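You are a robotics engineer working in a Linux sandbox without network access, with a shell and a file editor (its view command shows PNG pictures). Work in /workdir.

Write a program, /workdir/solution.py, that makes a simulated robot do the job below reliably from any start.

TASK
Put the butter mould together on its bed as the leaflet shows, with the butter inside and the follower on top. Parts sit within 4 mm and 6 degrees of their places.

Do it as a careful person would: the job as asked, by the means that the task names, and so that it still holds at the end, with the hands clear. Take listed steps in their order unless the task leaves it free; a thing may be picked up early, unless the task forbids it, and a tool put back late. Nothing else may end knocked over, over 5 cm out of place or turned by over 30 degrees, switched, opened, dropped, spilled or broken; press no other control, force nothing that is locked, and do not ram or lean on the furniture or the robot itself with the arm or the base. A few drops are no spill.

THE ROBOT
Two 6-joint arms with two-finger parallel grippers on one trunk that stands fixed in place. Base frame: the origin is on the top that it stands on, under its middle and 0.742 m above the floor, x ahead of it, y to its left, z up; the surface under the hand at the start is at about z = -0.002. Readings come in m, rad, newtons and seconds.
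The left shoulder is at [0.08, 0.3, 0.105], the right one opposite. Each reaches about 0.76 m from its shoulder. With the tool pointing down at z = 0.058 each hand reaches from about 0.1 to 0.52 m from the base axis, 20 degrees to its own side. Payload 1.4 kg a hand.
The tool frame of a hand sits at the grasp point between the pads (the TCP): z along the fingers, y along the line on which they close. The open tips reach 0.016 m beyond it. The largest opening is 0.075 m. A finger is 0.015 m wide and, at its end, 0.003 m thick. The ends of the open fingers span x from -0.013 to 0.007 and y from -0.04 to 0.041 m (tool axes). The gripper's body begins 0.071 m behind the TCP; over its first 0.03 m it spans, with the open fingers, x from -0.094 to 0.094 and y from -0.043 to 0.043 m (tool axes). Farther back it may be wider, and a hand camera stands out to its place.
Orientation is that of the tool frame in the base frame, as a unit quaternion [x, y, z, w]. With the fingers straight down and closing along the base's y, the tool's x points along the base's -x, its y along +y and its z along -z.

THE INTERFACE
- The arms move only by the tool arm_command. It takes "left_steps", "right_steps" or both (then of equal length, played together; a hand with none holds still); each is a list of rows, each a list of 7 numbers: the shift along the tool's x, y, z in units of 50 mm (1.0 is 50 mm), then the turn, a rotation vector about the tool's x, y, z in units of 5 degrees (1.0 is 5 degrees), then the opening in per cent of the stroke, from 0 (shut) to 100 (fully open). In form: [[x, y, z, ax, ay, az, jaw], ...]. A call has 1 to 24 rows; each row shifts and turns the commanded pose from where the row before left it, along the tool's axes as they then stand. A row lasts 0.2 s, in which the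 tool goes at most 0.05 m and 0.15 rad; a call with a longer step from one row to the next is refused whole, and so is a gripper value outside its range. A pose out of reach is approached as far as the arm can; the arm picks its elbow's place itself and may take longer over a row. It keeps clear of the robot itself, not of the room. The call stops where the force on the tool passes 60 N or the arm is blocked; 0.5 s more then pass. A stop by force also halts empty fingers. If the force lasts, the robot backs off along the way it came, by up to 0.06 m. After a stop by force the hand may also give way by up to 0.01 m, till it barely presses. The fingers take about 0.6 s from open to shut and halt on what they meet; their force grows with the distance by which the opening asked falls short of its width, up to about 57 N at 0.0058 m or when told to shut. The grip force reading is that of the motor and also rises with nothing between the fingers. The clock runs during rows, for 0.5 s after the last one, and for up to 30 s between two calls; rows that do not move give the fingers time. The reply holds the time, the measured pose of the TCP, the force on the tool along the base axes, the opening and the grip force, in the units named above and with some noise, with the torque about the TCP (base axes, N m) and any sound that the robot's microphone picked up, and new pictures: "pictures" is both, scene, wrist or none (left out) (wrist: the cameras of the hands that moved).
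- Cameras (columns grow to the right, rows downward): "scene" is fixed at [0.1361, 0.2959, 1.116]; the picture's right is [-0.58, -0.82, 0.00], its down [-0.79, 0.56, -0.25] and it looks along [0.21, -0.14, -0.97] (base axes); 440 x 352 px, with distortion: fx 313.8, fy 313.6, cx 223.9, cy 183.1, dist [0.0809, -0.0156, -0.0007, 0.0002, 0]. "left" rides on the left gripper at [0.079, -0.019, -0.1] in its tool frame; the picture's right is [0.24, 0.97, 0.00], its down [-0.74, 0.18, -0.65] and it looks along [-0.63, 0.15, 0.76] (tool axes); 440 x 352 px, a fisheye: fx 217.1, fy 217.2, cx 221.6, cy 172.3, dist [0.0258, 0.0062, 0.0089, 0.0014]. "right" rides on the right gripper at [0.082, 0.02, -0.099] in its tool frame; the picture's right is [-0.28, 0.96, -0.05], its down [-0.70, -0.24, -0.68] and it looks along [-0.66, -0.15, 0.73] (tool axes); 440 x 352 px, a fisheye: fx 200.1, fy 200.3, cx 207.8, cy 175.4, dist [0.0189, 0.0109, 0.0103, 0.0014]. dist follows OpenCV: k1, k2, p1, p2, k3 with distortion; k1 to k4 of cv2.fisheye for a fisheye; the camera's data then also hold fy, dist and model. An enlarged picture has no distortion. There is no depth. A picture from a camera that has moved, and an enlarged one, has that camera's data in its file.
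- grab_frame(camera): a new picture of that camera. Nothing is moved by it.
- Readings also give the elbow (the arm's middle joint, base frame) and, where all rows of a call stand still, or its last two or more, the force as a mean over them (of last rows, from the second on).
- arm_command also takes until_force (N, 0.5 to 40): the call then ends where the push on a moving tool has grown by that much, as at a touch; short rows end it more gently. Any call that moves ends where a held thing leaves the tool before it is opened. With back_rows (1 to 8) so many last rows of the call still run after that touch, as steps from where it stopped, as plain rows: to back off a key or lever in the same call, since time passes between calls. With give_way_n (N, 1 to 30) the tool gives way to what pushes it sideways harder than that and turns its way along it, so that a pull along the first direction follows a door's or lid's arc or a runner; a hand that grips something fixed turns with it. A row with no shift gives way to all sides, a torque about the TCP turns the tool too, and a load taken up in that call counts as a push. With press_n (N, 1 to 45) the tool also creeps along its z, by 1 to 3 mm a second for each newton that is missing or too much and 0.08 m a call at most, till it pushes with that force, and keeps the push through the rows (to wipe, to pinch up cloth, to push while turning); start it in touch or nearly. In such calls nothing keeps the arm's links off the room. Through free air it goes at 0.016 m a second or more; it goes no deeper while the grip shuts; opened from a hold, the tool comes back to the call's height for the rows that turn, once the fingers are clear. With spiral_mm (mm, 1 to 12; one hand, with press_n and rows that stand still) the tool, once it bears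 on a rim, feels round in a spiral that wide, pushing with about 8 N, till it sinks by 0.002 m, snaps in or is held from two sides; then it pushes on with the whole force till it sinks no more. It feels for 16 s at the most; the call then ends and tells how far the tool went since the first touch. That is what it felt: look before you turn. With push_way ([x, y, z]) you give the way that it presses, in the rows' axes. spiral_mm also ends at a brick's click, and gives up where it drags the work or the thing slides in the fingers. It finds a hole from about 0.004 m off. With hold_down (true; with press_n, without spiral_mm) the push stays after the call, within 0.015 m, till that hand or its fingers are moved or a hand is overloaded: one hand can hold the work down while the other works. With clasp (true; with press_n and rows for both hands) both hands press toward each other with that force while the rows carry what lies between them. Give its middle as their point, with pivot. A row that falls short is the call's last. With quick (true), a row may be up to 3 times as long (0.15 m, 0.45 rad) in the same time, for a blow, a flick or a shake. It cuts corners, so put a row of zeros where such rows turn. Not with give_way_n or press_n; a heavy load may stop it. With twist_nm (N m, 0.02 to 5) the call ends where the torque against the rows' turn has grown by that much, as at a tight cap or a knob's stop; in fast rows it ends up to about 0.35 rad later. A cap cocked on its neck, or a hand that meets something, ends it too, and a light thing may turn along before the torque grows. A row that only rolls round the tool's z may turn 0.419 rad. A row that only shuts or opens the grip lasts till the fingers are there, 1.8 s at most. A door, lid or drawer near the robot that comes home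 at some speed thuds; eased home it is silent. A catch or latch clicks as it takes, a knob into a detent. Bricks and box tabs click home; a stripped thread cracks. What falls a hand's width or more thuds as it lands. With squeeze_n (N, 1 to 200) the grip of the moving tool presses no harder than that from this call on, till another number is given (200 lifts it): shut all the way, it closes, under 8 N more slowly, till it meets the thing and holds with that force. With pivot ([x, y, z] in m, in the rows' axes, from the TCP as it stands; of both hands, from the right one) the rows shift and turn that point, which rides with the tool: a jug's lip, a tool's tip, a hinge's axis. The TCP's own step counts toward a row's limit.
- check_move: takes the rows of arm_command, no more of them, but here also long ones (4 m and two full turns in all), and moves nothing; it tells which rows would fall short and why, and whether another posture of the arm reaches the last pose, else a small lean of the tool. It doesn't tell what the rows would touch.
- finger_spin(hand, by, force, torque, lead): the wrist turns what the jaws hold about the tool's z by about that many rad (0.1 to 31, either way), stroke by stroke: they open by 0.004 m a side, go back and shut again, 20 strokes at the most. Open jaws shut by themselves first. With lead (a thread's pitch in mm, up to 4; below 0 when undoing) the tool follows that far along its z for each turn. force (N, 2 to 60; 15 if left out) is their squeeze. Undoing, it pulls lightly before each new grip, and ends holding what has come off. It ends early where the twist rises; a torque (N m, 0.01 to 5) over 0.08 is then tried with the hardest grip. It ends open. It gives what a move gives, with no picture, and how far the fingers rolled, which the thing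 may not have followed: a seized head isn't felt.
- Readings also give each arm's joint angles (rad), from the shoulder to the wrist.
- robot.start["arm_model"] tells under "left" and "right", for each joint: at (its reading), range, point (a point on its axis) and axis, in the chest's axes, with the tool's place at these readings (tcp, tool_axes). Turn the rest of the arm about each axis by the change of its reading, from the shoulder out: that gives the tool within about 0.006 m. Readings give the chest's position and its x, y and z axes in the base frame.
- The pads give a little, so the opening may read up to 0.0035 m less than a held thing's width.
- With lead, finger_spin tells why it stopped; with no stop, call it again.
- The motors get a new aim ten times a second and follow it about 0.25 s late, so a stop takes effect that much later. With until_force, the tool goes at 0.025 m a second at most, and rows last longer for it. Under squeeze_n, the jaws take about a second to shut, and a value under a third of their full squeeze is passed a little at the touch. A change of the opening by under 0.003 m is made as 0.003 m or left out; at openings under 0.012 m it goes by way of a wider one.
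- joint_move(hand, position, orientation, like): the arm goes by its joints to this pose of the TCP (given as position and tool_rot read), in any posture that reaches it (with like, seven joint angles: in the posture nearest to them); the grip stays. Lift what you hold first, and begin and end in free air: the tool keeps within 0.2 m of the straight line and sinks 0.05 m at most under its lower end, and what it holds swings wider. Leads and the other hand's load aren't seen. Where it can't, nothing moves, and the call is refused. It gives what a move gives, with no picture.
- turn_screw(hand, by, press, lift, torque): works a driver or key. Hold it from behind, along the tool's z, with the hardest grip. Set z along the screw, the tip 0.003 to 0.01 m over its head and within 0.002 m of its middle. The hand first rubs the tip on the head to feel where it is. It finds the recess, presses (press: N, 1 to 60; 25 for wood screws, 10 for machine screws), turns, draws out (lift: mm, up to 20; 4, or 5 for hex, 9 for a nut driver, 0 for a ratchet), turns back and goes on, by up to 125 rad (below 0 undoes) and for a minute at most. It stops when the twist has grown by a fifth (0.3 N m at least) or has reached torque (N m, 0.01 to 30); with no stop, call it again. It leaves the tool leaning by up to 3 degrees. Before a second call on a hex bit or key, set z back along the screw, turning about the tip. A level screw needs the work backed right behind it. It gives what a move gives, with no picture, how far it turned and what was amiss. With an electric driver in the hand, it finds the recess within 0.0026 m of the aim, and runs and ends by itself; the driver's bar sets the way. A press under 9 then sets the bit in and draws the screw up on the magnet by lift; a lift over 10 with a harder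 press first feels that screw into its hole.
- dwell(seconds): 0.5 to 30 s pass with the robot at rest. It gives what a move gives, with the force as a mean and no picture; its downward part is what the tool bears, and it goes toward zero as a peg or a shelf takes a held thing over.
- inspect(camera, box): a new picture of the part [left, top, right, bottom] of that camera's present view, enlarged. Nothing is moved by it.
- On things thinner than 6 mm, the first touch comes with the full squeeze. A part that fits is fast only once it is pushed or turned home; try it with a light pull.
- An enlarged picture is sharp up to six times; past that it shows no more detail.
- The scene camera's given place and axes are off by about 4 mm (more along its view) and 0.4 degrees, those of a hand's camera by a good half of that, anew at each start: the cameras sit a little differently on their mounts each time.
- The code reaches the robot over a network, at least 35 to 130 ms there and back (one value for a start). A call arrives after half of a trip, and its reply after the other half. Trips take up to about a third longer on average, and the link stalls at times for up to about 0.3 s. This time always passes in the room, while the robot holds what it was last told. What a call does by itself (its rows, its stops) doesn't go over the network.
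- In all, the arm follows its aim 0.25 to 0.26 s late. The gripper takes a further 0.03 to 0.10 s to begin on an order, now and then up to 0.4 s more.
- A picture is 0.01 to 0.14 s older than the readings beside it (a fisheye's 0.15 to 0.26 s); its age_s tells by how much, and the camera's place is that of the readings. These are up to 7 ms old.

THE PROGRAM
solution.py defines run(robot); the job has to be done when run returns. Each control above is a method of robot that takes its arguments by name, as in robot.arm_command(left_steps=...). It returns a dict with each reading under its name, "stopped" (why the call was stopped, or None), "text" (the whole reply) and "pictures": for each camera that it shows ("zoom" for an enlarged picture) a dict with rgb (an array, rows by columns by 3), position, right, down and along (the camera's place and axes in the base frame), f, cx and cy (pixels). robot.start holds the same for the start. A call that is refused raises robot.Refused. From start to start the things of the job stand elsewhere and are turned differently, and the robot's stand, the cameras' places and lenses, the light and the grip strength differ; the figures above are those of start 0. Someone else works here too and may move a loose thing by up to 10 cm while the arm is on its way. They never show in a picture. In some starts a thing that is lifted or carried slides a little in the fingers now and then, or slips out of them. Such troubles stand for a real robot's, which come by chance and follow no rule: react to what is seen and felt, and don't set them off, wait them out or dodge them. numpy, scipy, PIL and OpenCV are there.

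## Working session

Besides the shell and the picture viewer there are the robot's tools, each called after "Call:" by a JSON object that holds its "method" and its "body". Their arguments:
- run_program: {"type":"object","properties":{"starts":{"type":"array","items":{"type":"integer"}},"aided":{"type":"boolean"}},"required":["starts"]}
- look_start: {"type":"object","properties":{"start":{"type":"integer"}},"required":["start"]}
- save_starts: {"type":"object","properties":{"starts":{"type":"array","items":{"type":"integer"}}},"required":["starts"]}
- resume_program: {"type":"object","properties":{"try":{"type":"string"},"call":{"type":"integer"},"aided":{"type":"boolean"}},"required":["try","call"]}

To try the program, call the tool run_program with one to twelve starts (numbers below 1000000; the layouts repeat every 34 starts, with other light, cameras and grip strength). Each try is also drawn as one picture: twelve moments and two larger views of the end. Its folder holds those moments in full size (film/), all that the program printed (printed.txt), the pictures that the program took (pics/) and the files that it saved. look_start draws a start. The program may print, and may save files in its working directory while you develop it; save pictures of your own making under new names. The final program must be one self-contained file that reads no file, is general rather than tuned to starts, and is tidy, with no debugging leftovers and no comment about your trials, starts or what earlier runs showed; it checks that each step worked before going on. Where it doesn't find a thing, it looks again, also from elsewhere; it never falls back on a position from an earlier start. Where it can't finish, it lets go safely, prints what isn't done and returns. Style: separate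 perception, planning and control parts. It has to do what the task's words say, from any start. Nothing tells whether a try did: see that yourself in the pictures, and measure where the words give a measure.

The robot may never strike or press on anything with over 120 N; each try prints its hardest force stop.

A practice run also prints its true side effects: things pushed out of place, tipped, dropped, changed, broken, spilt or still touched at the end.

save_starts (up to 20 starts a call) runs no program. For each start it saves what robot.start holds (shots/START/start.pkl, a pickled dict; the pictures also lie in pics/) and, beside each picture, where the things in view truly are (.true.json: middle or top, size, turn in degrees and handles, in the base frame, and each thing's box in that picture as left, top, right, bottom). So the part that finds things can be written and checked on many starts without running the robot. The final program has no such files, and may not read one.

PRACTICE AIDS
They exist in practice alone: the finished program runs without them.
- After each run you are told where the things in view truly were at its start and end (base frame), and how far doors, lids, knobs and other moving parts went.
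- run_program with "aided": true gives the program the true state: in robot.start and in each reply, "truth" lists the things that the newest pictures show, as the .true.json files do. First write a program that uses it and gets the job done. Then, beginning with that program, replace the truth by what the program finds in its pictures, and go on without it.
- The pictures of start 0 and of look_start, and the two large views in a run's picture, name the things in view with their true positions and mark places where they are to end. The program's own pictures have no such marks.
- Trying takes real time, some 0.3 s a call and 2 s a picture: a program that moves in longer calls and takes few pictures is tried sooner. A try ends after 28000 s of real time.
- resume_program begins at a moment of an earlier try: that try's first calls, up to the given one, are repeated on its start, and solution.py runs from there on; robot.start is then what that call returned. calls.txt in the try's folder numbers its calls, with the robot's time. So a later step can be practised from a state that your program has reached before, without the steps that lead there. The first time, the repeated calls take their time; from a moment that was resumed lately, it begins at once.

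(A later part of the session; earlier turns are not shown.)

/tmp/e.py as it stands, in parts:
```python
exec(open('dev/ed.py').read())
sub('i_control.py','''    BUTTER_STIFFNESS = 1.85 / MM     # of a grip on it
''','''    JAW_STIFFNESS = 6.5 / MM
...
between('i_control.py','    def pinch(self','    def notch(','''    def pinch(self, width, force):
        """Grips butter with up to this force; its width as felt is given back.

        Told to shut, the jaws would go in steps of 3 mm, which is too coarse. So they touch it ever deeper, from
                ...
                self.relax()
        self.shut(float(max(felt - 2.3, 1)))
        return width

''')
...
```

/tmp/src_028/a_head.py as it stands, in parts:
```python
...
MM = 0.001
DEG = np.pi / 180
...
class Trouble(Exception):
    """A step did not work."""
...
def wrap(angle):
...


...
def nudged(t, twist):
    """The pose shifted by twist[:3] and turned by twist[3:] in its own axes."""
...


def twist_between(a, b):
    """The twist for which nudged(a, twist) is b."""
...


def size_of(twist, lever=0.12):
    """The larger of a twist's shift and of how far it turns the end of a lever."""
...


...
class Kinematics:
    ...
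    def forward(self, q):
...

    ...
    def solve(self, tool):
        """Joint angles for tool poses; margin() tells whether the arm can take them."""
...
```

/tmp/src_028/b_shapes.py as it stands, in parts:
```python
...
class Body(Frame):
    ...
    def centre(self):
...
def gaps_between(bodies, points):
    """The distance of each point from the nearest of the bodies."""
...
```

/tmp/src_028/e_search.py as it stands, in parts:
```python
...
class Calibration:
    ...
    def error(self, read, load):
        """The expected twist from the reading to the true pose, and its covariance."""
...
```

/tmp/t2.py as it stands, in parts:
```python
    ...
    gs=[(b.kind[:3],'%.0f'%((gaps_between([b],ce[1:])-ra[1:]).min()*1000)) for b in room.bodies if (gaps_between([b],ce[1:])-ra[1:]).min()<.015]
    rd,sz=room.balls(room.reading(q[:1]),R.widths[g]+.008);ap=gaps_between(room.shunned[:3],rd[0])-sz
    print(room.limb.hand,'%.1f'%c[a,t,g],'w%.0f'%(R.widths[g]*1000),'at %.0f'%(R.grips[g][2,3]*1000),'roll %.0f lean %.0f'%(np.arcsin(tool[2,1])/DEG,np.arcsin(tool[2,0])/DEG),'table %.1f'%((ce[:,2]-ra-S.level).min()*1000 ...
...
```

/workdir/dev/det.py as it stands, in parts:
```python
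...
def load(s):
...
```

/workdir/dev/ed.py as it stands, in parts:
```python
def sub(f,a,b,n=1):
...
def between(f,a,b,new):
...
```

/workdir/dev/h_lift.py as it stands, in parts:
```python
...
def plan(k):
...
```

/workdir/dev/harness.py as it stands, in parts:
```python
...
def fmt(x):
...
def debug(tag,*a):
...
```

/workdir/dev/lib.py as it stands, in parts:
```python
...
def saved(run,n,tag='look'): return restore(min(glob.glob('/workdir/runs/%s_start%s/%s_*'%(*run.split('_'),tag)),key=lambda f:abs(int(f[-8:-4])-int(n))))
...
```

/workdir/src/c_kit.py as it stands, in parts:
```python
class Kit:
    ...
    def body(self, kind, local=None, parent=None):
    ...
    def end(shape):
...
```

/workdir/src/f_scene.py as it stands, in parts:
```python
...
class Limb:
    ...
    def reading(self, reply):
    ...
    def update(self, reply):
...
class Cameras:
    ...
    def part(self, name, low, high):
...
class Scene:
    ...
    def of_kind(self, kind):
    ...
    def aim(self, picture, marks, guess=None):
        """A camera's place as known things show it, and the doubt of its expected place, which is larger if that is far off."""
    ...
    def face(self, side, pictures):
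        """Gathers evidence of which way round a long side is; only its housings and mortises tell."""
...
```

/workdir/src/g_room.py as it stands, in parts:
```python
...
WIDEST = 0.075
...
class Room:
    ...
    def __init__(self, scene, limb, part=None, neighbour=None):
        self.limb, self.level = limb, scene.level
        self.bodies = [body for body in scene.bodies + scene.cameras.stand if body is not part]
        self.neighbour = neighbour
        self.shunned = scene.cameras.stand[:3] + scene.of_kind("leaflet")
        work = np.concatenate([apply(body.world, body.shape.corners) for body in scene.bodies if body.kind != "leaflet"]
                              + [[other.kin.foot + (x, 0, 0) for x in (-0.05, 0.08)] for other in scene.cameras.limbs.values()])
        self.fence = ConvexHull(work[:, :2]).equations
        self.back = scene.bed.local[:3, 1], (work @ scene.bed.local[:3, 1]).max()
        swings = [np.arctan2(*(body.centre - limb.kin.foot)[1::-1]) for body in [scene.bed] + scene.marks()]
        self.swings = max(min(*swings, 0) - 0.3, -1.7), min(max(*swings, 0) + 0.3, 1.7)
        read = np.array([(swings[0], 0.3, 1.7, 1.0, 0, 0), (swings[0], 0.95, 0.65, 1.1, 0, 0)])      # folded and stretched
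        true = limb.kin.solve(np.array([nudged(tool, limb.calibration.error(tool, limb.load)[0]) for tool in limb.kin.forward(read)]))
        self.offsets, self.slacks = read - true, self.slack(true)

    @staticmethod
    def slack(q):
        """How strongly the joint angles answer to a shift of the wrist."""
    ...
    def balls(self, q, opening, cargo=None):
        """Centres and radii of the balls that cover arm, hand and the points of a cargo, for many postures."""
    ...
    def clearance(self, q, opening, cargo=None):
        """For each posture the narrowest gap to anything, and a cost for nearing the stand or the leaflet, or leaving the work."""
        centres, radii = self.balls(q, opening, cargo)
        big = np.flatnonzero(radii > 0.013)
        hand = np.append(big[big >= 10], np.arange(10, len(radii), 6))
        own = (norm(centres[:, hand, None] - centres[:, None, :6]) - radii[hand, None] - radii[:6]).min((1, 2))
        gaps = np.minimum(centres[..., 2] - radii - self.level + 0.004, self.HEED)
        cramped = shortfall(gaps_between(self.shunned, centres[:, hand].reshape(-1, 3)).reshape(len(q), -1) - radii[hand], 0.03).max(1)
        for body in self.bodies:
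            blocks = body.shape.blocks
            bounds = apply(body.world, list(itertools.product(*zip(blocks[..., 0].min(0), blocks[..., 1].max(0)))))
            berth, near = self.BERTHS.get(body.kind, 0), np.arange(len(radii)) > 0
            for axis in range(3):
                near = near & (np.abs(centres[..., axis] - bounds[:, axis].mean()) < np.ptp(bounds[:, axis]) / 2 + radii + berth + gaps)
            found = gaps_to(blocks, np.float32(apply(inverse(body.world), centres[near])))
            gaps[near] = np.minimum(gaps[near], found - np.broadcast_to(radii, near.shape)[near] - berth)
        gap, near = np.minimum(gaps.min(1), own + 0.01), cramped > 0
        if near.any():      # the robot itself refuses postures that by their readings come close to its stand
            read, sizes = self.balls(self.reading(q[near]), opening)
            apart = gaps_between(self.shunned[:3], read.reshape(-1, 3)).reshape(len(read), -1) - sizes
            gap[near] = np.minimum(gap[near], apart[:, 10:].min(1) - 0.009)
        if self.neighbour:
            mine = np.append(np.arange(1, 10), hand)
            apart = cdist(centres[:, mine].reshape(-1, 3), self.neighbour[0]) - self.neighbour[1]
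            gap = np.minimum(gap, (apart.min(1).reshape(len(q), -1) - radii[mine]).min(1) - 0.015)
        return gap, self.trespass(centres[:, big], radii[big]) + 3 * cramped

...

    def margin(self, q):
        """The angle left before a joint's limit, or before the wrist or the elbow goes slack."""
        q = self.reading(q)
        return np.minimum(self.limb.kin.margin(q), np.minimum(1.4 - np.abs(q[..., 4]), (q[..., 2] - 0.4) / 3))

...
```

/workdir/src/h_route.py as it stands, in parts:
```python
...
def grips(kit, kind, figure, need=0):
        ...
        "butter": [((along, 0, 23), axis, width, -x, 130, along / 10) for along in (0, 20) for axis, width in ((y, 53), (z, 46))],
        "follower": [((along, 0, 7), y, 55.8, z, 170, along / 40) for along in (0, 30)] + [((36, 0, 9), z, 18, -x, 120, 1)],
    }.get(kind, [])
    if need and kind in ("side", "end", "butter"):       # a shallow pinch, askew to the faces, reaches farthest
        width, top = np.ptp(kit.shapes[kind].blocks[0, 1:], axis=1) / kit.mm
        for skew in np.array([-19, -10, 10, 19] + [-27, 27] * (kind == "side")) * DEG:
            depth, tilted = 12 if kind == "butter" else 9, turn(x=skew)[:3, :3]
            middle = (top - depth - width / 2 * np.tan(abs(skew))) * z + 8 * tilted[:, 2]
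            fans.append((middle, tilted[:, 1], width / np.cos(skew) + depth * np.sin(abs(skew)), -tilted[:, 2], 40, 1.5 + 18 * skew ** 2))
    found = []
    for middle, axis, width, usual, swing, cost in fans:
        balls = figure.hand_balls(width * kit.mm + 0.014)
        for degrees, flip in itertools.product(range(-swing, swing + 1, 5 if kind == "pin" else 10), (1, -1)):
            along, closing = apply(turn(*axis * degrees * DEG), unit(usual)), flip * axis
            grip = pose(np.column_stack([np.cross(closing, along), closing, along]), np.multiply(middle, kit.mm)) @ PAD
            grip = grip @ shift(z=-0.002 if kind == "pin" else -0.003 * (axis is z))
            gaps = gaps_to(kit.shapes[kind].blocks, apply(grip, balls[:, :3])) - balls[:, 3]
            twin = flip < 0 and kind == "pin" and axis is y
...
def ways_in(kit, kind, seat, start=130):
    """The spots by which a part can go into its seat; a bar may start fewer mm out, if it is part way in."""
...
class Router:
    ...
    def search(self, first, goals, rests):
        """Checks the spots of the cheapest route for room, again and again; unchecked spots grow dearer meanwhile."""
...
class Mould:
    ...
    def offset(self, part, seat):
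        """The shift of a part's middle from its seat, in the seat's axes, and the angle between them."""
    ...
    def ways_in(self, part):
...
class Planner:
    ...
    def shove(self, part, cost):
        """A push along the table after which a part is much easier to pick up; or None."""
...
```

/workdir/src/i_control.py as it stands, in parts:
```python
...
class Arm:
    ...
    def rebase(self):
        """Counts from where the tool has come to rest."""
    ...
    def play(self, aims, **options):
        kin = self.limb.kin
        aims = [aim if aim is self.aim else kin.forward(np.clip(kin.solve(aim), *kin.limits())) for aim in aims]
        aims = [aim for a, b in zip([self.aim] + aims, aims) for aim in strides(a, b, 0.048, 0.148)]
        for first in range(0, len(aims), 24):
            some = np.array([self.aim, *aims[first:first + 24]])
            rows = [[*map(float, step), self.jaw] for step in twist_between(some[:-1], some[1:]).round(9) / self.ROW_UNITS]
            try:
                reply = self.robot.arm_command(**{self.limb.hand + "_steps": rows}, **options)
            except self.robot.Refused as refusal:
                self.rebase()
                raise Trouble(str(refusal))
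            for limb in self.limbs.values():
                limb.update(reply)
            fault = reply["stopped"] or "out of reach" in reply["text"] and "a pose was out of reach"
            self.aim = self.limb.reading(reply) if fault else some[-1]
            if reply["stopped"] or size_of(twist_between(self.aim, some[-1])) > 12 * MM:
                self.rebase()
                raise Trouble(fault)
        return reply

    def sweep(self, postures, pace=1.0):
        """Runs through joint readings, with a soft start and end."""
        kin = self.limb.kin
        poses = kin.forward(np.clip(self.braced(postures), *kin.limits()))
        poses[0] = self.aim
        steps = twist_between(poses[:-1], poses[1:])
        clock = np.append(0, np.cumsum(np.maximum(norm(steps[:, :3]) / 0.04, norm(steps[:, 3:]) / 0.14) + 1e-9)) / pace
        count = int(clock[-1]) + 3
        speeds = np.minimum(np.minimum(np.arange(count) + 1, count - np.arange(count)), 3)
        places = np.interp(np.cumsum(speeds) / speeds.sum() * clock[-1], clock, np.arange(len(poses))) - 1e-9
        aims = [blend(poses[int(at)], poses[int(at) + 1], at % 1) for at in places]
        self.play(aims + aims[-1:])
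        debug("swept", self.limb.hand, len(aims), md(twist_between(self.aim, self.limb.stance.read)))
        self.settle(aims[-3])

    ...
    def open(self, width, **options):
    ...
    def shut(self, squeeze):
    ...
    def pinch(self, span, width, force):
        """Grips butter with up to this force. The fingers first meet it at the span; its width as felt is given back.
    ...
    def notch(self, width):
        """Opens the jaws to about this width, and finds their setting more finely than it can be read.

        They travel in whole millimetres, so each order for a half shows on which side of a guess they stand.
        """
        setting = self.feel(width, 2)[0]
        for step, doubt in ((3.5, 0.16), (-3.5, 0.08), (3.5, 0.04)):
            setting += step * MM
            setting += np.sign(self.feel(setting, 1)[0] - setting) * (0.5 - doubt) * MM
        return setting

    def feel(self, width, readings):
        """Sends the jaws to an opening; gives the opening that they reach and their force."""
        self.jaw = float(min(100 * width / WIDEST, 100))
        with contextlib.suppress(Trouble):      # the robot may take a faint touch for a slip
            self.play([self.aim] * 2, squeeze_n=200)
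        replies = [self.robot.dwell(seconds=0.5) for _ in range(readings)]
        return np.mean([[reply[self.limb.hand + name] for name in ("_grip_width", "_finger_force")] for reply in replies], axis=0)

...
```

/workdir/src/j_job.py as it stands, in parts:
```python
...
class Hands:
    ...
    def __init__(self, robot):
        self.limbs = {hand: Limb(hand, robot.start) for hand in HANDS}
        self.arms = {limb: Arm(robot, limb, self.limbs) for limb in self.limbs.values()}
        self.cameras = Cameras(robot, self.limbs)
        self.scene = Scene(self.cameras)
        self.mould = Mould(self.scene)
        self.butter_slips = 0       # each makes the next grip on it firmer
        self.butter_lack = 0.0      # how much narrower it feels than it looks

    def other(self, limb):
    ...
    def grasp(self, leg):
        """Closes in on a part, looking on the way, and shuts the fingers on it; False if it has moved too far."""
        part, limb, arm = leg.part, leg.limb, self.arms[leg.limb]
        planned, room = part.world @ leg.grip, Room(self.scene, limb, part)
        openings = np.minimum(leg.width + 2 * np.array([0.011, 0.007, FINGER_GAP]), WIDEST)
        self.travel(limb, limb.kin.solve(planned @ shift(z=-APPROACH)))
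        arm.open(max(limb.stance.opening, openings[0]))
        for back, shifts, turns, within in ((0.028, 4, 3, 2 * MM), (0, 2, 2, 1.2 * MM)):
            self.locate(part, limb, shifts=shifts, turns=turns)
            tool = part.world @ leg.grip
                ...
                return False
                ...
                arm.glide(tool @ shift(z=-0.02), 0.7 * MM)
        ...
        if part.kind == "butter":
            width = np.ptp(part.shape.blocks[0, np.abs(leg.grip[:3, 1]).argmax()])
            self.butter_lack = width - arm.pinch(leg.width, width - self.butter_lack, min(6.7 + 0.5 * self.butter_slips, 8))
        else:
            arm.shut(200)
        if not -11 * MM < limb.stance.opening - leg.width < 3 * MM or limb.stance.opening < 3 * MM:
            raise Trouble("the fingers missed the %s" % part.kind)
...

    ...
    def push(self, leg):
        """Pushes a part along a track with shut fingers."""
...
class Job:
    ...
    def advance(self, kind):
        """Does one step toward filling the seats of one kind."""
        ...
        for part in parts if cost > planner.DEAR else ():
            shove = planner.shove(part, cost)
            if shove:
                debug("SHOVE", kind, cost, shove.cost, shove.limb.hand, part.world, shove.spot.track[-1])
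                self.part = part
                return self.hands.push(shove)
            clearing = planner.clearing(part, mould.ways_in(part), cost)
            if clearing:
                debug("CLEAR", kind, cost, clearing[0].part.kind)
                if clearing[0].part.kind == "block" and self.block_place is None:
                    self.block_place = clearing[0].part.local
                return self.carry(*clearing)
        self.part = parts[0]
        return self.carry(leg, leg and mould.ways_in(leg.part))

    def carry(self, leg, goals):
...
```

```bash
cd /workdir && sed -n '/^class Scene/,$p' src/f_scene.py
```

```text
class Scene:
    """Where everything is. The world frame is the base frame, pinned to the bolted-down bed."""

    WORK_MIDDLE, WORK_RADIUS = np.array([0.33, 0.0]), 0.62
    CELL = 0.01
    LOOSE = ("butter", "follower", "block", "bar", "bar", "pin", "pin")

    def __init__(self, cameras):
        self.cameras, self.level = cameras, -0.004
        self.kit, self.bed, self.holder, self.bodies = Kit(1.0), None, None, []
        self.cells = np.stack(np.meshgrid(np.arange(-10, 90), np.arange(-70, 70)), -1) * self.CELL
        self.bare = np.zeros(self.cells.shape[:2], np.float32)
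        self.interest = np.zeros(self.bare.shape)       # how likely it is that something missing lies there
        self.region = np.zeros(self.bare.shape)         # the same before any look
        self.lost, self.facings, self.random = [], {}, np.random.default_rng(0)

    def of_kind(self, kind):
        return [body for body in self.bodies if body.kind == kind]

    def top_view(self, picture, centre=WORK_MIDDLE, radius=WORK_RADIUS):
        return TopView(picture, self.level, np.maximum(centre[:2] - radius, (-0.12, -1)), centre[:2] + radius)

    def is_bare(self, points):
        """Tells for each point whether a camera has seen the bare table under it."""
        return sample(self.bare, (points[..., :2] - self.cells[0, 0]) / self.CELL) > 0.6

    def sight_bed(self, picture):
        """The pose, as seen in one picture, of a bed of standard size."""
        bed, best = self.kit.body("bed"), (0.3, None, None)
        for _, guess in self.top_view(picture).guesses([bed], [], 4):
            for degrees in (0, 180):
                bed.local = guess @ self.kit.at(degrees=degrees)
                sight = np.append(apply(inverse(bed.local), picture.eye), (0, 0, 0)) * 0.045
                fit = Fit([picture], [bed], [], {bed: spread(6, (2, 2, 4)) + np.outer(sight, sight)})
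                support, count = fit.search(1000).search().refine().support()
                if count > 150 and support > best[0]:
                    best = support, bed.local, fit.covariance(bed)
        return best

    def find_bed(self, pictures):
        """Finds the bed's place and the kit's size, and by the bed the cameras' true places."""
        sights = [(picture, *self.sight_bed(picture)) for picture in pictures]
        sights = sorted([sight for sight in sights if sight[2] is not None], key=lambda sight: -sight[1])
        if not sights:
            return False
        first = sights[0][2]
        sights = [sight for sight in sights if norm(twist_between(first, sight[2]) * (5, 5, 0, 5, 5, 5)) < 1]

        def placed(values):
            return shift(*values[:2], values[2] + 22 * MM * values[4]) @ turn(z=values[3])

        def scaled(picture, seen, scale):
            return pose(seen[:3, :3], picture.eye + scale * (seen[:3, 3] - picture.eye))

        def misfit(values):
            out = [(values[2] - self.level) / 0.005, (values[4] - 1) / 0.05]
            for picture, _, seen, doubt in sights:
                mover = picture.mover
                into = carry(inverse(seen) @ mover.world)
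                root = np.linalg.cholesky(into @ mover.doubt @ into.T + 4 * doubt)
                out += list(np.linalg.solve(root, twist_between(placed(values), scaled(picture, seen, values[4]))))
            return out

        values = optimize.least_squares(misfit, [*first[:2, 3], self.level, heading(first), 1.0], loss="soft_l1", f_scale=2).x
        self.level, self.kit = values[2], Kit(values[4])
        self.bed = self.kit.body("bed", placed(values))
        self.bodies.append(self.bed)
        away = (self.cells - values[:2]) @ self.bed.local[:2, :2] - (0, 0.04)
        self.interest, self.region = (np.exp(-((away / size) ** 4).sum(-1)) for size in ((0.48, 0.3), (0.55, 0.36)))
        self.region *= self.region > 0.15
        for picture, _, seen, _ in sights:
            self.register(picture, self.bed.local @ inverse(scaled(picture, seen, values[4])) @ picture.mover.local)
        return True

    def aim(self, picture, marks, guess=None):
        """A camera's place as known things show it, and the doubt of its expected place, which is larger if that is far off."""
        mover, options = picture.mover, []
        guess = mover.local if guess is None else guess
        if isinstance(mover, Stance):
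            mover.expect()
        for doubt in (mover.doubt, 3 * mover.doubt + spread(4, 0.5)) if marks else ():
            fit = Fit([picture], marks, self.bodies, {mover: 2 * doubt})
            mover.local = guess
            support = fit.resume().search(1200).search().refine().support()[0]
            options.append((support if options else max(support + 0.05, 0.33), mover.local, doubt))
            anchored = self.bed in marks and fit.support(self.bed)[1] > 60
            fit.undo()
            if not anchored:
                break
        debug("aim", *[(option[0], md(twist_between(mover.local, option[1]))) for option in options if option[0] >= options[0][0]])
        return max(options, key=lambda option: option[0], default=(0, mover.local, mover.doubt))[1:]

    def register(self, picture, guess=None):
        """Corrects a camera's place by the things whose places are known."""
        mover, (guess, doubt) = picture.mover, self.aim(picture, self.marks(), guess)
        fit = Fit([picture], self.marks(), self.bodies, {mover: doubt})
        mover.local = guess
        support, count = fit.resume().refine().support()
        if support < 0.25 or count < 60:
            fit.undo()
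            return False
        self.trust(fit, mover)
        return True

    def marks(self):
        return [body for body in self.bodies if body.kind != "leaflet" and not isinstance(body.parent, Stance)]

    @staticmethod
    def trust(fit, mover):
        mover.doubt = fit.covariance(mover)
        if isinstance(mover, Stance):
            index = fit.frames.index(mover)
            mover.limb.calibration.learn(mover, fit.first[index], fit.priors[index])

    def find_holder(self, pictures):
        holder = self.kit.body("holder")
        boards = [self.kit.body(kind, where, holder) for kind, where in self.kit.in_holder()]
        guesses = [(*guess, [picture]) for picture in pictures
                   for guess in self.top_view(picture, self.bed.centre, 0.55).guesses([holder] + boards, self.bodies, 8)]
        if self.weigh([holder] + boards, [guess[1:] for guess in guesses if guess[0] > 0.3], pictures):
            self.holder = holder
            for board in boards:
                board.attach(None)
                board.doubt = spread((2, 1.5, 1), (1, 0.5, 1))

    def find_leaflet(self, pictures):
        """Breeds places, headings and sizes of the card till it is white inside and not white around."""
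        across, along = np.array([-40, -14, -5, 5, 14, 40, 110]), np.linspace(-0.9, 0.9, 7)
        spots = [(sign * (210 - d), 153 + 153 * t, d) for sign in (-1, 1) for d in across for t in along]
        spots += [(210 * t, 153 + sign * (153 - d), d) for sign in (-1, 1) for d in across for t in along]
        x, up, inside = np.array(spots).T
        points = np.column_stack([x, np.where(up > 0, 0.5, 1) * up, 0.866 * np.maximum(up, 0)]) * MM
        maps = []
        for picture in pictures:
            small = picture.reduced(3)
            coarse = np.stack(np.meshgrid(*(np.arange(1.5, n, 4) for n in small.size)), -1)
            free = cast(small.robot + self.bodies, small.eye, small.rays(coarse.reshape(-1, 2)))[2] < 0
            free = cv2.resize(np.float32(free).reshape(coarse.shape[:2]), tuple(small.size)) * small.valid
            white = (tint(small.rgb) - picture.table) @ (1, -0.8, 0)
            white = np.tanh(4 * white / np.clip(np.percentile(white, 98), 0.25, 0.7) - 2)
            maps.append((small, np.float32(white * free)))

        def scores(trials):
            turned = np.einsum("nij,pj->npi", axis_turns(2, trials[:, 2]), points) * trials[:, 3, None, None]
            placed = turned + np.column_stack([trials[:, :2], np.full(len(trials), self.level)])[:, None]
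            whites = sum(sample(white, small.project(placed)) for small, white in maps)
            return whites @ np.where(inside > 0, 1, -0.7) / len(points) - 3 * (trials[:, 3] - 1) ** 2

        random = np.random.default_rng(0)
        middle = np.array([*self.bed.centre[:2], heading(self.bed.local), 1.0])
        trials = middle + random.uniform(-1, 1, (4000, 4)) * (0.75, 0.75, 0.7, 0.07)
        for width in np.geomspace(1.2, 0.05, 20):
            trials = trials[np.argsort(-in_batches(scores, 250, trials))[:30]]
            steps = random.normal(size=(450, 4)) * (0.04, 0.04, 0.15, 0.04) * width
            trials = np.vstack([trials, np.repeat(trials, 15, 0) + steps])
        x, y, angle, scale = trials[0]
        debug("found", "leaflet", scores(trials[:1]), scale)
        if scores(trials[:1])[0] > 0.15:
            self.bodies.append(leaflet(scale, shift(x, y, self.level) @ turn(z=angle)))

    def evidence(self, picture, group, doubt):
        """Fits a group to one picture and tells how much speaks for it there, or against it if below zero."""
        support, count = Fit([picture], group, self.bodies, {group[0]: doubt}).search().refine().support()
        colour, share, _ = colour_match(picture, group[0], self.bodies + group[1:])
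        debug("ev", support, count, colour, share)
        return (support + colour - 0.8 - 2 * max(0.27 - support, 0)) * min(count / 60, 1) * share

    def weigh(self, group, guesses, pictures):
        """Tries poses of group[0], on which the others ride, and adds them to the scene if one is borne out.

        Each guess comes with the pictures to which it is fitted first.
        """
        body, best, tried = group[0], (0.1, None, None), []
        tilt = dict(holder=1, pin=8).get(body.kind, 4)
        for guess, sources in guesses:
            body.local = guess
            doubt = level_doubt(body, (5, 5, tilt / 2), (tilt, tilt, 7))
            support, count = Fit(sources, group, self.bodies, {body: doubt}).search().refine().support()
            where, worth = body.local, 0
            if support < 0.15 or any(norm(twist_between(old, where) * (20, 20, 20, 1, 1, 1)) < 0.05 for old in tried):
                continue
            tried.append(where)
            for picture in pictures:
                worth += max(self.evidence(picture, group, doubt / len(sources)), -0.3)
                body.local = where
            strayed = [norm((old.centre - body.centre)[:2]) for old in self.lost if old.kind == body.kind]
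            if strayed:      # it is likely to be near by, and perhaps on other things, where colour tells little
                worth += 6 * min(support - 0.29, 0.14) * min(count / 400, 1) - 0.6 * min(min(strayed) / 0.4, 1) ** 2
            elif body.kind in self.LOOSE:
                worth -= 8 * self.buried(body)
            if body.kind == "follower" and lean(where) > 150 * DEG:      # its knob hardly shows against its plate
                worth /= 2
            debug("seek", body.kind, support, count, worth, body.centre / MM)
            if worth > 0.1 and worth + support > best[0]:
                best = worth + support, where, doubt
        if best[1] is None:
            return False
        debug("found", body.kind, best[0])
        body.local, body.doubt = best[1], best[2] / 2
        self.bodies += group
        return True

    def seek(self, kind, clues):
        """Looks all over for one thing, and most of all round the place where one like it was lost."""
        body, random = self.kit.body(kind), self.random
        before = [old for old in self.lost if old.kind == kind]
        cells = random.choice(self.cells.reshape(-1, 2), 100000, p=(self.region / self.region.sum()).ravel())
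        places = np.vstack([old.centre[:2] + random.normal(size=(8000, 2)) * 0.055 for old in before[-1:]] + [cells])
        places += random.uniform(-0.005, 0.005, places.shape)
        relief, rests = Relief(self.marks() + self.cameras.stand[:3], self.level), self.kit.rests(kind, bool(before))
        for clue in clues:
            clue.tune(body.shape, clue.lens.eye[2] - self.level - 0.05)
        found = dragnet(body.shape, rests[:1] * 2 + rests, clues, relief, places[bool(before) | (relief.under(places) < self.level + MM)], random)
        debug("net", kind, *["%.2f" % score + fmt(apply(where, body.shape.centre) / MM) for score, where in found[:4]])
        guesses = [where for score, where in found if score > max(0.5 * found[0][0], 0.25)]
        if before:
            known = [old.local for old in before] + [self.bed.local @ seat for seat in self.kit.seats().get(kind, [])]
            guesses += [where for where in known if all(norm(apply(where, body.shape.centre) - other.centre) > 0.01 for other in self.bodies)]
        pictures = [clue.picture for clue in clues]
        if self.weigh([body], [(guess, pictures) for guess in guesses], pictures) and before:
            self.lost.remove(min(before, key=lambda old: norm(old.centre - body.centre)))

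    def lose(self, body):
        """Forgets where a thing is; it will be sought first round its last place."""
        debug("LOST", body.kind, body.world)
        self.bodies.remove(body)
        self.lost.append(body)
        self.interest += 5 * np.exp(-(norm(self.cells - body.centre[:2]) / 0.14) ** 2)

    def blind_spots(self):
        """Points of the table on which something missing may lie, and weights that tell how likely that is."""
        points = np.pad(self.cells.reshape(-1, 2), ((0, 0), (0, 1)), constant_values=self.level + 0.008)
        weights = self.interest * (gaps_between(self.bodies + self.cameras.stand, points) > 0).reshape(self.bare.shape)
        weights = (weights ** 2 / (ndimage.uniform_filter(weights, 9) + 1e-9)).ravel()
        chosen, counts = np.unique(np.searchsorted(np.cumsum(weights), np.arange(0.5, 200) / 200 * weights.sum()), return_counts=True)
        return points[chosen], counts.astype(float)

    def note(self, picture, bare):
        """Keeps track of where the table has been seen, and how closely."""
        points = np.pad(self.cells, ((0, 0), (0, 0), (0, 1)), constant_values=self.level + 0.008)
        rays = points - picture.eye
        hidden = cast(self.bodies + picture.robot, picture.eye, rays.reshape(-1, 3))[0].reshape(bare.shape) > 1
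        closeness = np.minimum(0.3 / norm(rays), 1) ** 2 * picture.shows(picture.project(points))
        self.interest *= 1 - np.maximum(0.7 * bare ** 3, np.where(hidden, 0.25, 0.8) * closeness)
        self.bare = np.maximum(self.bare, bare)

    def missing(self):
        found = [body.kind for body in self.bodies]
        wanted = ("bed", "holder", "leaflet") + ("side", "side", "end", "end") * bool(self.holder) + self.LOOSE
        return [kind for i, kind in enumerate(wanted) if wanted[:i + 1].count(kind) > found.count(kind)]

    def survey(self, pictures):
        """Looks in the pictures for all that has not been found yet."""
        if not self.bed and not self.find_bed(pictures):
            return
        placed = [picture for picture in pictures if self.register(picture)]
        if not self.holder:
            self.find_holder(placed)
            placed = [picture for picture in pictures if picture in placed or self.register(picture)]
        placed = [picture for picture in pictures if picture in placed or np.trace(picture.mover.doubt) < 1e-3]
        bare = {picture: self.top_view(picture, self.bed.centre, 0.55).bare(self.cells) for picture in placed}
        if "leaflet" in self.missing() and placed:
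            self.find_leaflet(placed)
        sought, falls = [kind for kind in self.missing() if kind in Kit.MASSES and placed], self.lost[-1:] * bool(placed)
        clues = [Clues(picture, self.bodies) for picture in placed if sought]
        for kind in sought:
            self.seek(kind, clues)
        for fallen in falls:
            self.muster(fallen.centre, placed)
        for picture in placed:
            self.note(picture, bare[picture])

    def muster(self, place, pictures):
        """Checks on the loose things round a place where something has fallen."""
        for mark in [mark for mark in self.marks() if norm((mark.centre - place)[:2]) < 0.25 < 2 * norm(mark.centre - self.bed.centre)]:
            fit = Fit(pictures, [mark], self.bodies, {mark: level_doubt(mark, 1.5, 1)}).refine()
            support, count = fit.support()
            fit.undo()
            debug("muster", mark.kind, support, count)
            if support < 0.27 and count > 150 and not self.follow(mark, pictures) and support < 0.14 and mark is not self.holder:
                self.lose(mark)

    def balance(self, picture):
        """Finds the table's tint in a picture."""
        pixels = np.stack(np.meshgrid(*(np.linspace(0, n, 30) for n in picture.size)), -1).reshape(-1, 2)
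        pixels = pixels[picture.shows(pixels)]
        near = norm(picture.on_level(pixels, self.level) - self.bed.centre) < 0.55
        pixels = pixels[near & (cast(self.bodies + picture.robot, picture.eye, picture.rays(pixels))[2] < 0)]
        picture.table = TopView.commonest(tint(picture.colours(pixels)))
        return picture

    def locate(self, body, limb, doubt, site=None):
        """Measures a thing, lying or held, against the hand and a site; False if it is not about there."""
        if body.kind == "butter":
            body.shape = self.kit.pinched_butter if body.parent and abs(body.local[1, 1]) > 0.7 else self.kit.shapes["butter"]
        points = body.shape.corners + np.sign(body.shape.corners - body.shape.centre) * 6 * MM
        points = np.concatenate([apply(where, points) for where in (body.world, site) if where is not None])
        pictures = [self.balance(self.cameras.whole(limb.hand))] + self.cameras.close_ups(points)
        debug_save("look", (self, body, limb, doubt, pictures), self.kit)
        found = self.measure(body, limb, doubt, pictures)
        if found and body.kind == "side" and site is None:
            self.face(body, pictures)
        return found

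    def measure(self, body, limb, doubt, pictures):
        stance, wide, held = limb.stance, pictures[0], body is limb.held
        marks = sorted([mark for mark in self.marks() if mark is not body],
                       key=lambda mark: norm(mark.centre - body.centre) - mark.shape.radius)
        marks = [mark for mark in marks if wide.shows(wide.project(apply(mark.world, mark.shape.corners))).any()][:7]
        sighted, prior = self.aim(wide, marks + [body] * (not held))
        free = {picture.mover: picture.mover.doubt + spread(0.3, 0.02) for picture in pictures}
        free.update({mark: mark.doubt for mark in marks if mark is not self.bed})
        free.update({stance: prior, body: doubt})
        fit = Fit(pictures, [body] + marks, self.bodies, free)
        stance.local = sighted
        Fit(pictures, [body], self.bodies, {body: doubt}).search(800).search()
        fit.resume().refine((3.0, 2.0, 1.0))
        strays = [mark for mark in marks if mark is not self.bed and fit.support(mark)[0] < 0.24 and fit.support(mark)[1] > 50]
        debug("marks", *["%s:%.2f/%d" % (m.kind[:3], *fit.support(m)) for m in marks])
        if strays:
            fit.bodies = [other for other in fit.bodies if other not in strays]
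            fit.refine((3.0, 1.0))
        support, count = fit.support(body)
        colour, share, tints = colour_match(wide, body, [other for other in self.bodies if other is not body])
        debug("look", body.kind, "held" * held, len(pictures), support, count, colour, share, "all", fit.support()[0], "body", md(twist_between(fit.first[fit.frames.index(body)], body.local)), "hand", md(twist_between(fit.first[fit.frames.index(stance)], stance.local)))
        if count < 25 or support + 0.5 * share * min(colour - 0.2, 0) < 0.23 or not held and self.buried(body) > 0.5:
            fit.undo()
            return False
        if support > 0.33 and share > 0.6:
            body.shape.hue.learn(tints)
        for frame, first in zip(fit.frames, fit.first):
            if frame is stance or frame is body.parent:
                self.trust(fit, frame)
            elif frame is body or frame in fit.bodies and fit.support(frame)[1] > 80:
                frame.doubt, frame.misses = fit.covariance(frame) + level_doubt(frame, 0.4, 0.2), 0
            else:
                frame.local = first
        for mark in strays:
            self.follow(mark, pictures)
        return True

    def buried(self, body):
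        """The share of a thing that seems to lie inside the table or other things."""
        points = apply(body.world, dots(body.shape, 0.006))
        inside = gaps_between([mark for mark in self.marks() if mark is not body], points) < -3 * MM
        return np.mean(inside | (points[:, 2] < self.level - 6 * MM))

    def follow(self, mark, pictures):
        """Finds a thing again that has shifted a little, or else counts it as missed."""
        doubt = level_doubt(mark, (8, 8, 1), (1, 1, 6)) + spread(0, (10 * (mark.kind in ("side", "end")), 0, 0))
        fit = Fit(pictures, [mark], self.bodies, {mark: doubt}).search(800).search().refine()
        support, count = fit.support()
        debug("follow", mark.kind, support, count, md(twist_between(fit.first[0], mark.local)))
        if support > 0.38 and count > 80:
            mark.doubt, mark.misses = level_doubt(mark, 2, 1), 0
        else:
            fit.undo()
            mark.misses += 1
        return mark.misses == 0

    def face(self, side, pictures):
        """Gathers evidence of which way round a long side is; only its housings and mortises tell."""
        first, options, fits = side.local, [], []
        for flip in self.kit.flips("side"):
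            side.local = first @ flip
            support, count = Fit(pictures, [side], self.bodies, {side: level_doubt(side, 1, 0.5)}).refine().support()
            options.append(side.local if options else first)
            fits.append((support, count))
        supports, counts = np.transpose(fits)
        votes = 0.7 * self.facings.get(side, np.array([20.0, 0, 0, 0])) + (supports - 0.2) * counts * (supports.max() > 0.35)
        debug("face", votes)
        side.local, self.facings[side] = options[votes.argmax()], votes[np.arange(4) ^ votes.argmax()]
```

```bash
cd /workdir && cp -r src /tmp/src_063 && cat >> /tmp/e.py <<'EOF'
sub('i_control.py','''        """Grips butter with up to this force; its width as felt is given back.
''','''        """Grips butter of at most this width with up to this force.
''')
sub('i_control.py','''        self.shut(float(max(felt - 2.3, 1)))
        return width
''','''        self.shut(float(max(felt - 2.3, 1)))
''')
sub('i_control.py','self.feel(width, 2)[0]','self.feel([width] * 2, 2)[0]')
sub('i_control.py','self.feel(setting, 1)[0]','self.feel([setting] * 2, 1)[0]')
between('i_control.py','    def feel(self','        replies = [','''    def feel(self, widths, readings):
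        """Sends the jaws to some openings in turn; gives the opening that they reach and their force."""
        jaws = [float(min(100 * width / WIDEST, 100)) for width in widths]
        self.jaw = jaws[-1]
        with contextlib.suppress(Trouble):      # the robot may take a faint touch for a slip
            self.send([[0.0] * 6 + [jaw] for jaw in jaws], self.aim, squeeze_n=200)
''')
between('i_control.py','''            rows = [[*map(float, step), self.jaw]''','    def sweep(','''            steps = twist_between(some[:-1], some[1:]).round(9) / self.ROW_UNITS
            self.send([[*map(float, step), self.jaw] for step in steps], some[-1], **options)

    def send(self, rows, aim, **options):
        """Has the robot run rows that end at the given aim."""
        try:
            reply = self.robot.arm_command(**{self.limb.hand + "_steps": rows}, **options)
        except self.robot.Refused as refusal:
            self.rebase()
            raise Trouble(str(refusal))
        for limb in self.limbs.values():
            limb.update(reply)
        fault = reply["stopped"] or "out of reach" in reply["text"] and "a pose was out of reach"
        self.aim = self.limb.reading(reply) if fault else aim
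        if reply["stopped"] or size_of(twist_between(self.aim, aim)) > 12 * MM:
            self.rebase()
            raise Trouble(fault)

''')
sub('j_job.py','''        self.butter_lack = 0.0      # how much narrower it feels than it looks
''','')
between('j_job.py','''            width = np.ptp(part.shape.blocks[0, np.abs''','''        else:
            arm.shut(200)''','''            arm.pinch(leg.width, min(6.5 + 0.6 * self.butter_slips, 8.3))
''')
sub('f_scene.py','''        if found and body.kind == "side" and site is None:
            self.face(body, pictures)
''','''        joined = any(gaps_between([body], end.centre[None])[0] < 0.04 for end in self.of_kind("end"))
        if found and body.kind == "side" and site is None and not joined:
            self.face(body, pictures)
''')
sub('g_room.py','''        gaps = np.minimum(centres[..., 2] - radii - self.level + 0.004, self.HEED)
''','''        heights = centres[..., 2] - radii - self.level
        gaps = np.minimum(np.minimum(heights, 1.8 * heights) + 0.004, self.HEED)
''')
sub('g_room.py','''self.balls(self.reading(q[near]), opening)''','''self.balls(q[near] + [self.offset(posture) for posture in q[near]], opening)''')
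sub('g_room.py','''.min(1) - 0.009)''','''.min(1) - 0.012)''')
sub('g_room.py','''        self.offsets, self.slacks = read - true, self.slack(true)
''','''        self.offsets, self.slacks, self.local_offsets = read - true, self.slack(true), {}
''')
sub('g_room.py','''    def margin(self, q):''','''    def offset(self, posture):
        """From a true posture to its readings, more exactly; like postures share it."""
        cell, kin = tuple(np.round(3 * posture)), self.limb.kin
        if cell not in self.local_offsets:
            tool = kin.forward(posture)
            self.local_offsets[cell] = wrap(kin.solve(tool) - kin.solve(nudged(tool, self.limb.calibration.error(tool, self.limb.load)[0])))
        return self.local_offsets[cell]

    def margin(self, q):''')
EOF
python /tmp/e.py; grep -n "\.play(" src/*.py | grep "= *\(self\|arm\)\.play"; grep -n "def wrap" -A3 src/a_head.py; export OMP_NUM_THREADS=1; sed -i 's/room.reading(q\[:1\])/q[:1]+room.offset(q[0])/' /tmp/t2.py; python /tmp/t2.py; cat dev/stuck.py
```

```text
    def pinch(self, width, force):
        """Grips butter with up to this force; its width as felt is given back.

        Told to shut, the jaws would go in steps of 3 mm, which is too coarse. So th
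51:def wrap(angle):
52-    return (angle + np.pi) % (2 * np.pi) - np.pi
53-
54-
[('holder', '<524.1 86.6 -3.8 0.1 -0.2 -131.7>'), ('butter', '<568.0 357.9 5.2 -0.6 -0.1 -107.3>'), ('follower', '<280.2 410.0 -3.4 0.7 -0.1 -24.4>'), ('block', '<155.3 95.6 13.2 0.1 -0.3 -104.9>')]

right 10.7 w62 at -23 roll 7 lean 15 table -4.0 [('rob', '8')] read 11 [0.24 0.20]

# stuck.py RUN n kind : why no route from a checkpoint
exec(open('/workdir/dev/lib.py').read());exec(open('/workdir/dev/top.py').read())
job=saved(sys.argv[1],sys.argv[2],'ck');S=job.scene;k=sys.argv[3]
for p in job.waiting(k):
    src=job.mould.way_out(p);goals=job.mould.ways_in(p);print(fmt(p.world),len(goals),job.mould.entered(p)[1],'over',job.planner.overturned(p))
    for need in (0,1):
        R=Router(S,p,grips(S.kit,k,S.cameras.limbs['left'].figure,need));f=lambda c:'%d/%s'%(np.isfinite(c).sum(),fmt(c.min((1,2))))
        G=np.array([R.costs(g.track,True).min((1,2))+R.obstruction(g)+g.cost for g in goals]);G0=np.array([R.costs(g.track,False).min((1,2))+g.cost for g in goals])
        print(need,'src',f(R.costs(src,False)),f(R.costs(src,True)),'goals',fmt(G0),fmt(G))
    rs=rest_spots(S,p,S.kit.rests(k)[0],np.random.default_rng(0));print('rests',len(rs))
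im=topview(S);px=lambda p:(int(350-(p[1]-0.1)*700/.9),int(350-(p[0]-.35)*700/.9))
for c in S.cells[S.bare>.6]: cv2.circle(im,px(c),1,(0,200,0),-1)
for r in rs: cv2.circle(im,px(r.track[-1,:3,3]),2,(0,0,255),-1)
cv2.imwrite('/tmp/a.png',im[...,::-1])
```

```bash
cd /workdir && export OMP_NUM_THREADS=1; cat > dev/plan.py <<'EOF'
# plan.py kind RUN... : what advance() would do at the first LEG of that kind (or RUN:n)
exec(open('/workdir/dev/lib.py').read());import re
k=sys.argv[1];VERB+=['CLEAR','SHOVE']
for run in sys.argv[2:]:
    run,_,n=run.partition(':')
    n=n or next(l.split()[0] for l in open('runs/%s_start%s/log.txt'%tuple(run.split('_'))) if re.search('(LEG|SHOVE|CLEAR) '+k,l))
    job=saved(run,n,'ck');job.planner.whim=0;t=time.time()
    def fetch(leg): print(run,n,leg.part.kind,leg.limb.hand,'%.1f'%leg.cost,'w%.0f'%(leg.width*1000),'skew %.0f'%(np.arccos(np.abs(leg.grip[:3,1]).max())/DEG),fmt(leg.grip),fmt(leg.part.world),fmt(leg.spot.track[-1]),'%.0fs'%(time.time()-t))
    job.hands.fetch=job.hands.push=fetch
    try: job.advance(k)
    except Trouble as e: print(run,n,e)
EOF
python dev/plan.py pin 052_353:609; for s in 342 349 362 366 367 370 404; do ls -d runs/*_start$s | tr '\n' ' '; echo; done; grep -l "LEG butter" runs/0[2-5]*/log.txt | tr '\n' ' '
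```

```text
SHOVE pin inf 34.19 left <112.6 224.4 6.2 -74.5 -56.9 -84.1> <122.5 241.6 6.2 -80.4 -52.1 -90.7>
052_353 609 pin left 34.2 w0 skew 17 <12.8 0.1 -61.2 75.2 -53.4 -81.5> <112.6 224.4 6.2 -74.5 -56.9 -84.1> <122.5 241.6 6.2 -80.4 -52.1 -90.7> 10s
runs/018_start342 runs/020_start342 runs/021_start342 runs/022_start342 runs/023_start342 runs/024_start342 runs/046_start342 
runs/027_start349 
runs/028_start362 runs/060_start362 runs/061_start362 
runs/028_start366 runs/030_start366 runs/046_start366 runs/050_start366 runs/052_start366 runs/059_start366 runs/060_start366 runs/061_start366 runs/063_start366 
runs/028_start367 runs/060_start367 runs/061_start367 runs/062_start367 runs/063_start367 
runs/017_start370 
runs/052_start404 
runs/025_start345/log.txt runs/025_start347/log.txt runs/026_start354/log.txt runs/026_start357/log.txt runs/027_start349/log.txt runs/027_start351/log.txt runs/027_start352/log.txt runs/027_start355/log.txt runs/027_start359/log.txt runs/028_start360/log.txt runs/028_start361/log.txt runs/028_start362/log.txt runs/028_start367/log.txt runs/028_start368/log.txt runs/028_start369/log.txt runs/028_start371/log.txt runs/030_start341/log.txt runs/030_start343/log.txt runs/030_start352/log.txt runs/030_start356/log.txt runs/030_start358/log.txt runs/030_start364/log.txt runs/030_start365/log.txt runs/046_start342/log.txt runs/046_start343/log.txt runs/046_start344/log.txt runs/046_start345/log.txt runs/046_start346/log.txt runs/046_start347/log.txt runs/046_start348/log.txt runs/046_start365/log.txt runs/049_start345/log.txt runs/051_start345/log.txt runs/052_start345/log.txt runs/052_start366/log.txt runs/052_start377/log.txt runs/052_start379/log.txt runs/052_start388/log.txt runs/052_start391/log.txt runs/052_start398/log.txt runs/052_start404/log.txt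 
```

```bash
cd /workdir && export OMP_NUM_THREADS=1; cat > /tmp/e.py <<'EOF'
exec(open('dev/ed.py').read())
between('j_job.py','''            shove = planner.shove(part, cost)''','''        self.part = parts[0]''','''            shove = planner.shove(part, cost)
            clearing = planner.clearing(part, mould.ways_in(part), min(cost, shove.cost + planner.DEAR) if shove else cost)
            if clearing:
                debug("CLEAR", kind, cost, clearing[0].part.kind)
                if clearing[0].part.kind == "block" and self.block_place is None:
                    self.block_place = clearing[0].part.local
                return self.carry(*clearing)
            if shove:
                debug("SHOVE", kind, cost, shove.cost, shove.limb.hand, part.world, shove.spot.track[-1])
                self.part = part
                return self.hands.push(shove)
''')
sub('h_route.py','''            fans.append((middle, tilted[:, 1], width / np.cos(skew) + depth * np.sin(abs(skew)), -tilted[:, 2], 40, 1.5 + 18 * skew ** 2))
''','''            cost = (1.5 + 18 * skew ** 2) * (3 if kind == "butter" else 1)
            fans.append((middle, tilted[:, 1], width / np.cos(skew) + depth * np.sin(abs(skew)), -tilted[:, 2], 40, cost))
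''')
EOF
python /tmp/e.py; (python dev/plan.py pin 052_353:609 &  python dev/plan.py butter 046_342 027_349 028_362 052_366 028_367 052_404; wait)
```

```text
SHOVE butter inf 4.73 right <683.8 -41.5 1.6 3.7 -3.0 5.2> <696.7 -38.1 1.6 4.1 -2.5 21.6>
046_342 626 butter right 4.7 w0 skew 44 <-66.1 -18.6 36.1 -49.8 131.9 -27.2> <683.8 -41.5 1.6 3.7 -3.0 5.2> <696.7 -38.1 1.6 4.1 -2.5 21.6> 3s
SHOVE butter 10.31 1.44 left <577.9 191.3 4.1 0.1 -0.4 -111.8> <584.7 187.1 4.1 0.1 -0.5 -131.1>
027_349 786 butter left 1.4 w0 skew 18 <-32.1 -33.0 34.1 -159.3 11.6 35.5> <577.9 191.3 4.1 0.1 -0.4 -111.8> <584.7 187.1 4.1 0.1 -0.5 -131.1> 6s
SHOVE butter 14.62 2.21 left <610.7 426.7 6.5 -0.8 -2.3 91.0> <620.8 455.1 6.5 -1.4 -1.7 50.6>
028_362 625 butter left 2.2 w0 skew 36 <-56.8 23.1 34.7 132.5 74.9 -0.1> <610.7 426.7 6.5 -0.8 -2.3 91.0> <620.8 455.1 6.5 -1.4 -1.7 50.6> 8s
052_366 886 butter left 1.3 w56 skew 0 <-1.8 0.0 50.1 177.3 0.0 31.3> <567.4 351.9 3.8 5.9 -3.5 67.3> <315.4 258.3 54.2 0.0 0.0 52.5> 0s
SHOVE butter 8.98 1.22 left <577.1 184.4 5.0 0.1 0.8 160.8> <583.7 203.3 5.0 0.1 0.8 160.8>
028_367 875 butter left 1.2 w0 skew 20 <4.5 41.3 35.1 95.5 -115.6 7.3> <577.1 184.4 5.0 0.1 0.8 160.8> <583.7 203.3 5.0 0.1 0.8 160.8> 6s
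SHOVE butter 17.72 9.54 right <626.8 -167.5 1.9 1.6 4.6 -101.9> <643.7 -141.2 1.9 3.4 4.3 -139.5>
052_404 762 butter right 9.5 w0 skew 13 <62.1 -26.2 35.5 -120.8 96.1 30.3> <626.8 -167.5 1.9 1.6 4.6 -101.9> <643.7 -141.2 1.9 3.4 4.3 -139.5> 4s
CLEAR pin inf block
052_353 609 block left 0.0 w46 skew 0 <-1.0 0.0 8.0 -0.0 -180.0 -0.0> <155.3 95.6 13.2 0.1 -0.3 -104.9> <140.0 -40.0 13.4 0.1 -0.3 -104.9> 30s
```

```bash
cd /workdir && python - <<'EOF'
import cv2,json,numpy as np,glob
ims=[]
for s in (2,9,22,26,27,30):
    f=f'shots/{s}/pics/000_scene'
    im=cv2.imread(f+'.png');T=json.load(open(f+'.true.json'))['things']
    b=[t for t in T if 'butter' in t['name'] and 'mould' not in t['name']]
    print(s,[(t['name'],t['centre'],t['size'],t['yaw'],t['tilt']) for t in T if t in b or 'slab' in t['name'] or 'board' in t['name'] or 'plate' in t['name']])
    x=b[0]['box'] if b else (200,100,240,140);c=((x[0]+x[2])//2,(x[1]+x[3])//2)
    im=cv2.copyMakeBorder(im,100,100,100,100,0)[c[1]+30:c[1]+170,c[0]+20:c[0]+180];im=cv2.resize(im,None,fx=2.5,fy=2.5,interpolation=cv2.INTER_CUBIC);cv2.putText(im,str(s),(5,20),0,.7,(0,255,255),2);ims.append(im)
cv2.imwrite('/tmp/a.png',np.vstack([np.hstack(ims[:3]),np.hstack(ims[3:])]))
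EOF
```

```text
2 [('butter pat', [0.679, -0.048, 0.025], [0.105, 0.057, 0.049], -175.0, 5), ('board holder', [0.379, -0.184, 0.006], [0.253, 0.167, 0.019], 174.0, 0), ('marble slab', [0.696, 0.046, 0.0], [0.128, 0.09, 0.008], 144.0, 0)]
9 [('butter pat', [0.569, 0.188, 0.024], [0.093, 0.051, 0.044], -112.0, 0), ('marble slab', [0.566, 0.227, -0.002], [0.132, 0.08, 0.008], 175.0, 0), ('buttermilk jug', [0.216, -0.462, 0.1], [0.175, 0.119, 0.21], 67.0, 0), ('board holder', [0.437, -0.013, 0.003], [0.225, 0.149, 0.017], -137.0, 0)]
22 [('butter pat', [0.596, 0.427, 0.026], [0.094, 0.051, 0.044], 90.0, 0), ('buttermilk jug', [0.337, -0.412, 0.101], [0.175, 0.119, 0.21], 29.0, 0)]
26 [('butter pat', [0.565, 0.35, 0.03], [0.103, 0.056, 0.049], 67.0, 6), ('buttermilk jug', [0.257, -0.461, 0.105], [0.175, 0.119, 0.21], 120.0, 0), ('board holder', [0.472, 0.159, 0.009], [0.249, 0.164, 0.019], -122.0, 0), ('marble slab', [0.589, 0.415, 0.004], [0.137, 0.092, 0.008], -175.0, 0)]
27 [('butter pat', [0.575, 0.182, 0.03], [0.105, 0.057, 0.049], -19.0, 0), ('marble slab', [0.588, 0.208, 0.002], [0.135, 0.083, 0.007], -123.0, 0), ('buttermilk jug', [0.151, -0.475, 0.103], [0.175, 0.119, 0.21], 108.0, 0), ('board holder', [0.486, -0.02, 0.008], [0.253, 0.167, 0.019], -146.0, 0)]
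30 [('butter pat', [0.629, -0.17, 0.028], [0.103, 0.056, 0.048], 78.0, 6), ('board holder', [0.293, -0.202, 0.007], [0.249, 0.164, 0.019], 171.0, 0), ('marble slab', [0.557, -0.116, 0.002], [0.133, 0.085, 0.008], 126.0, 0)]
```

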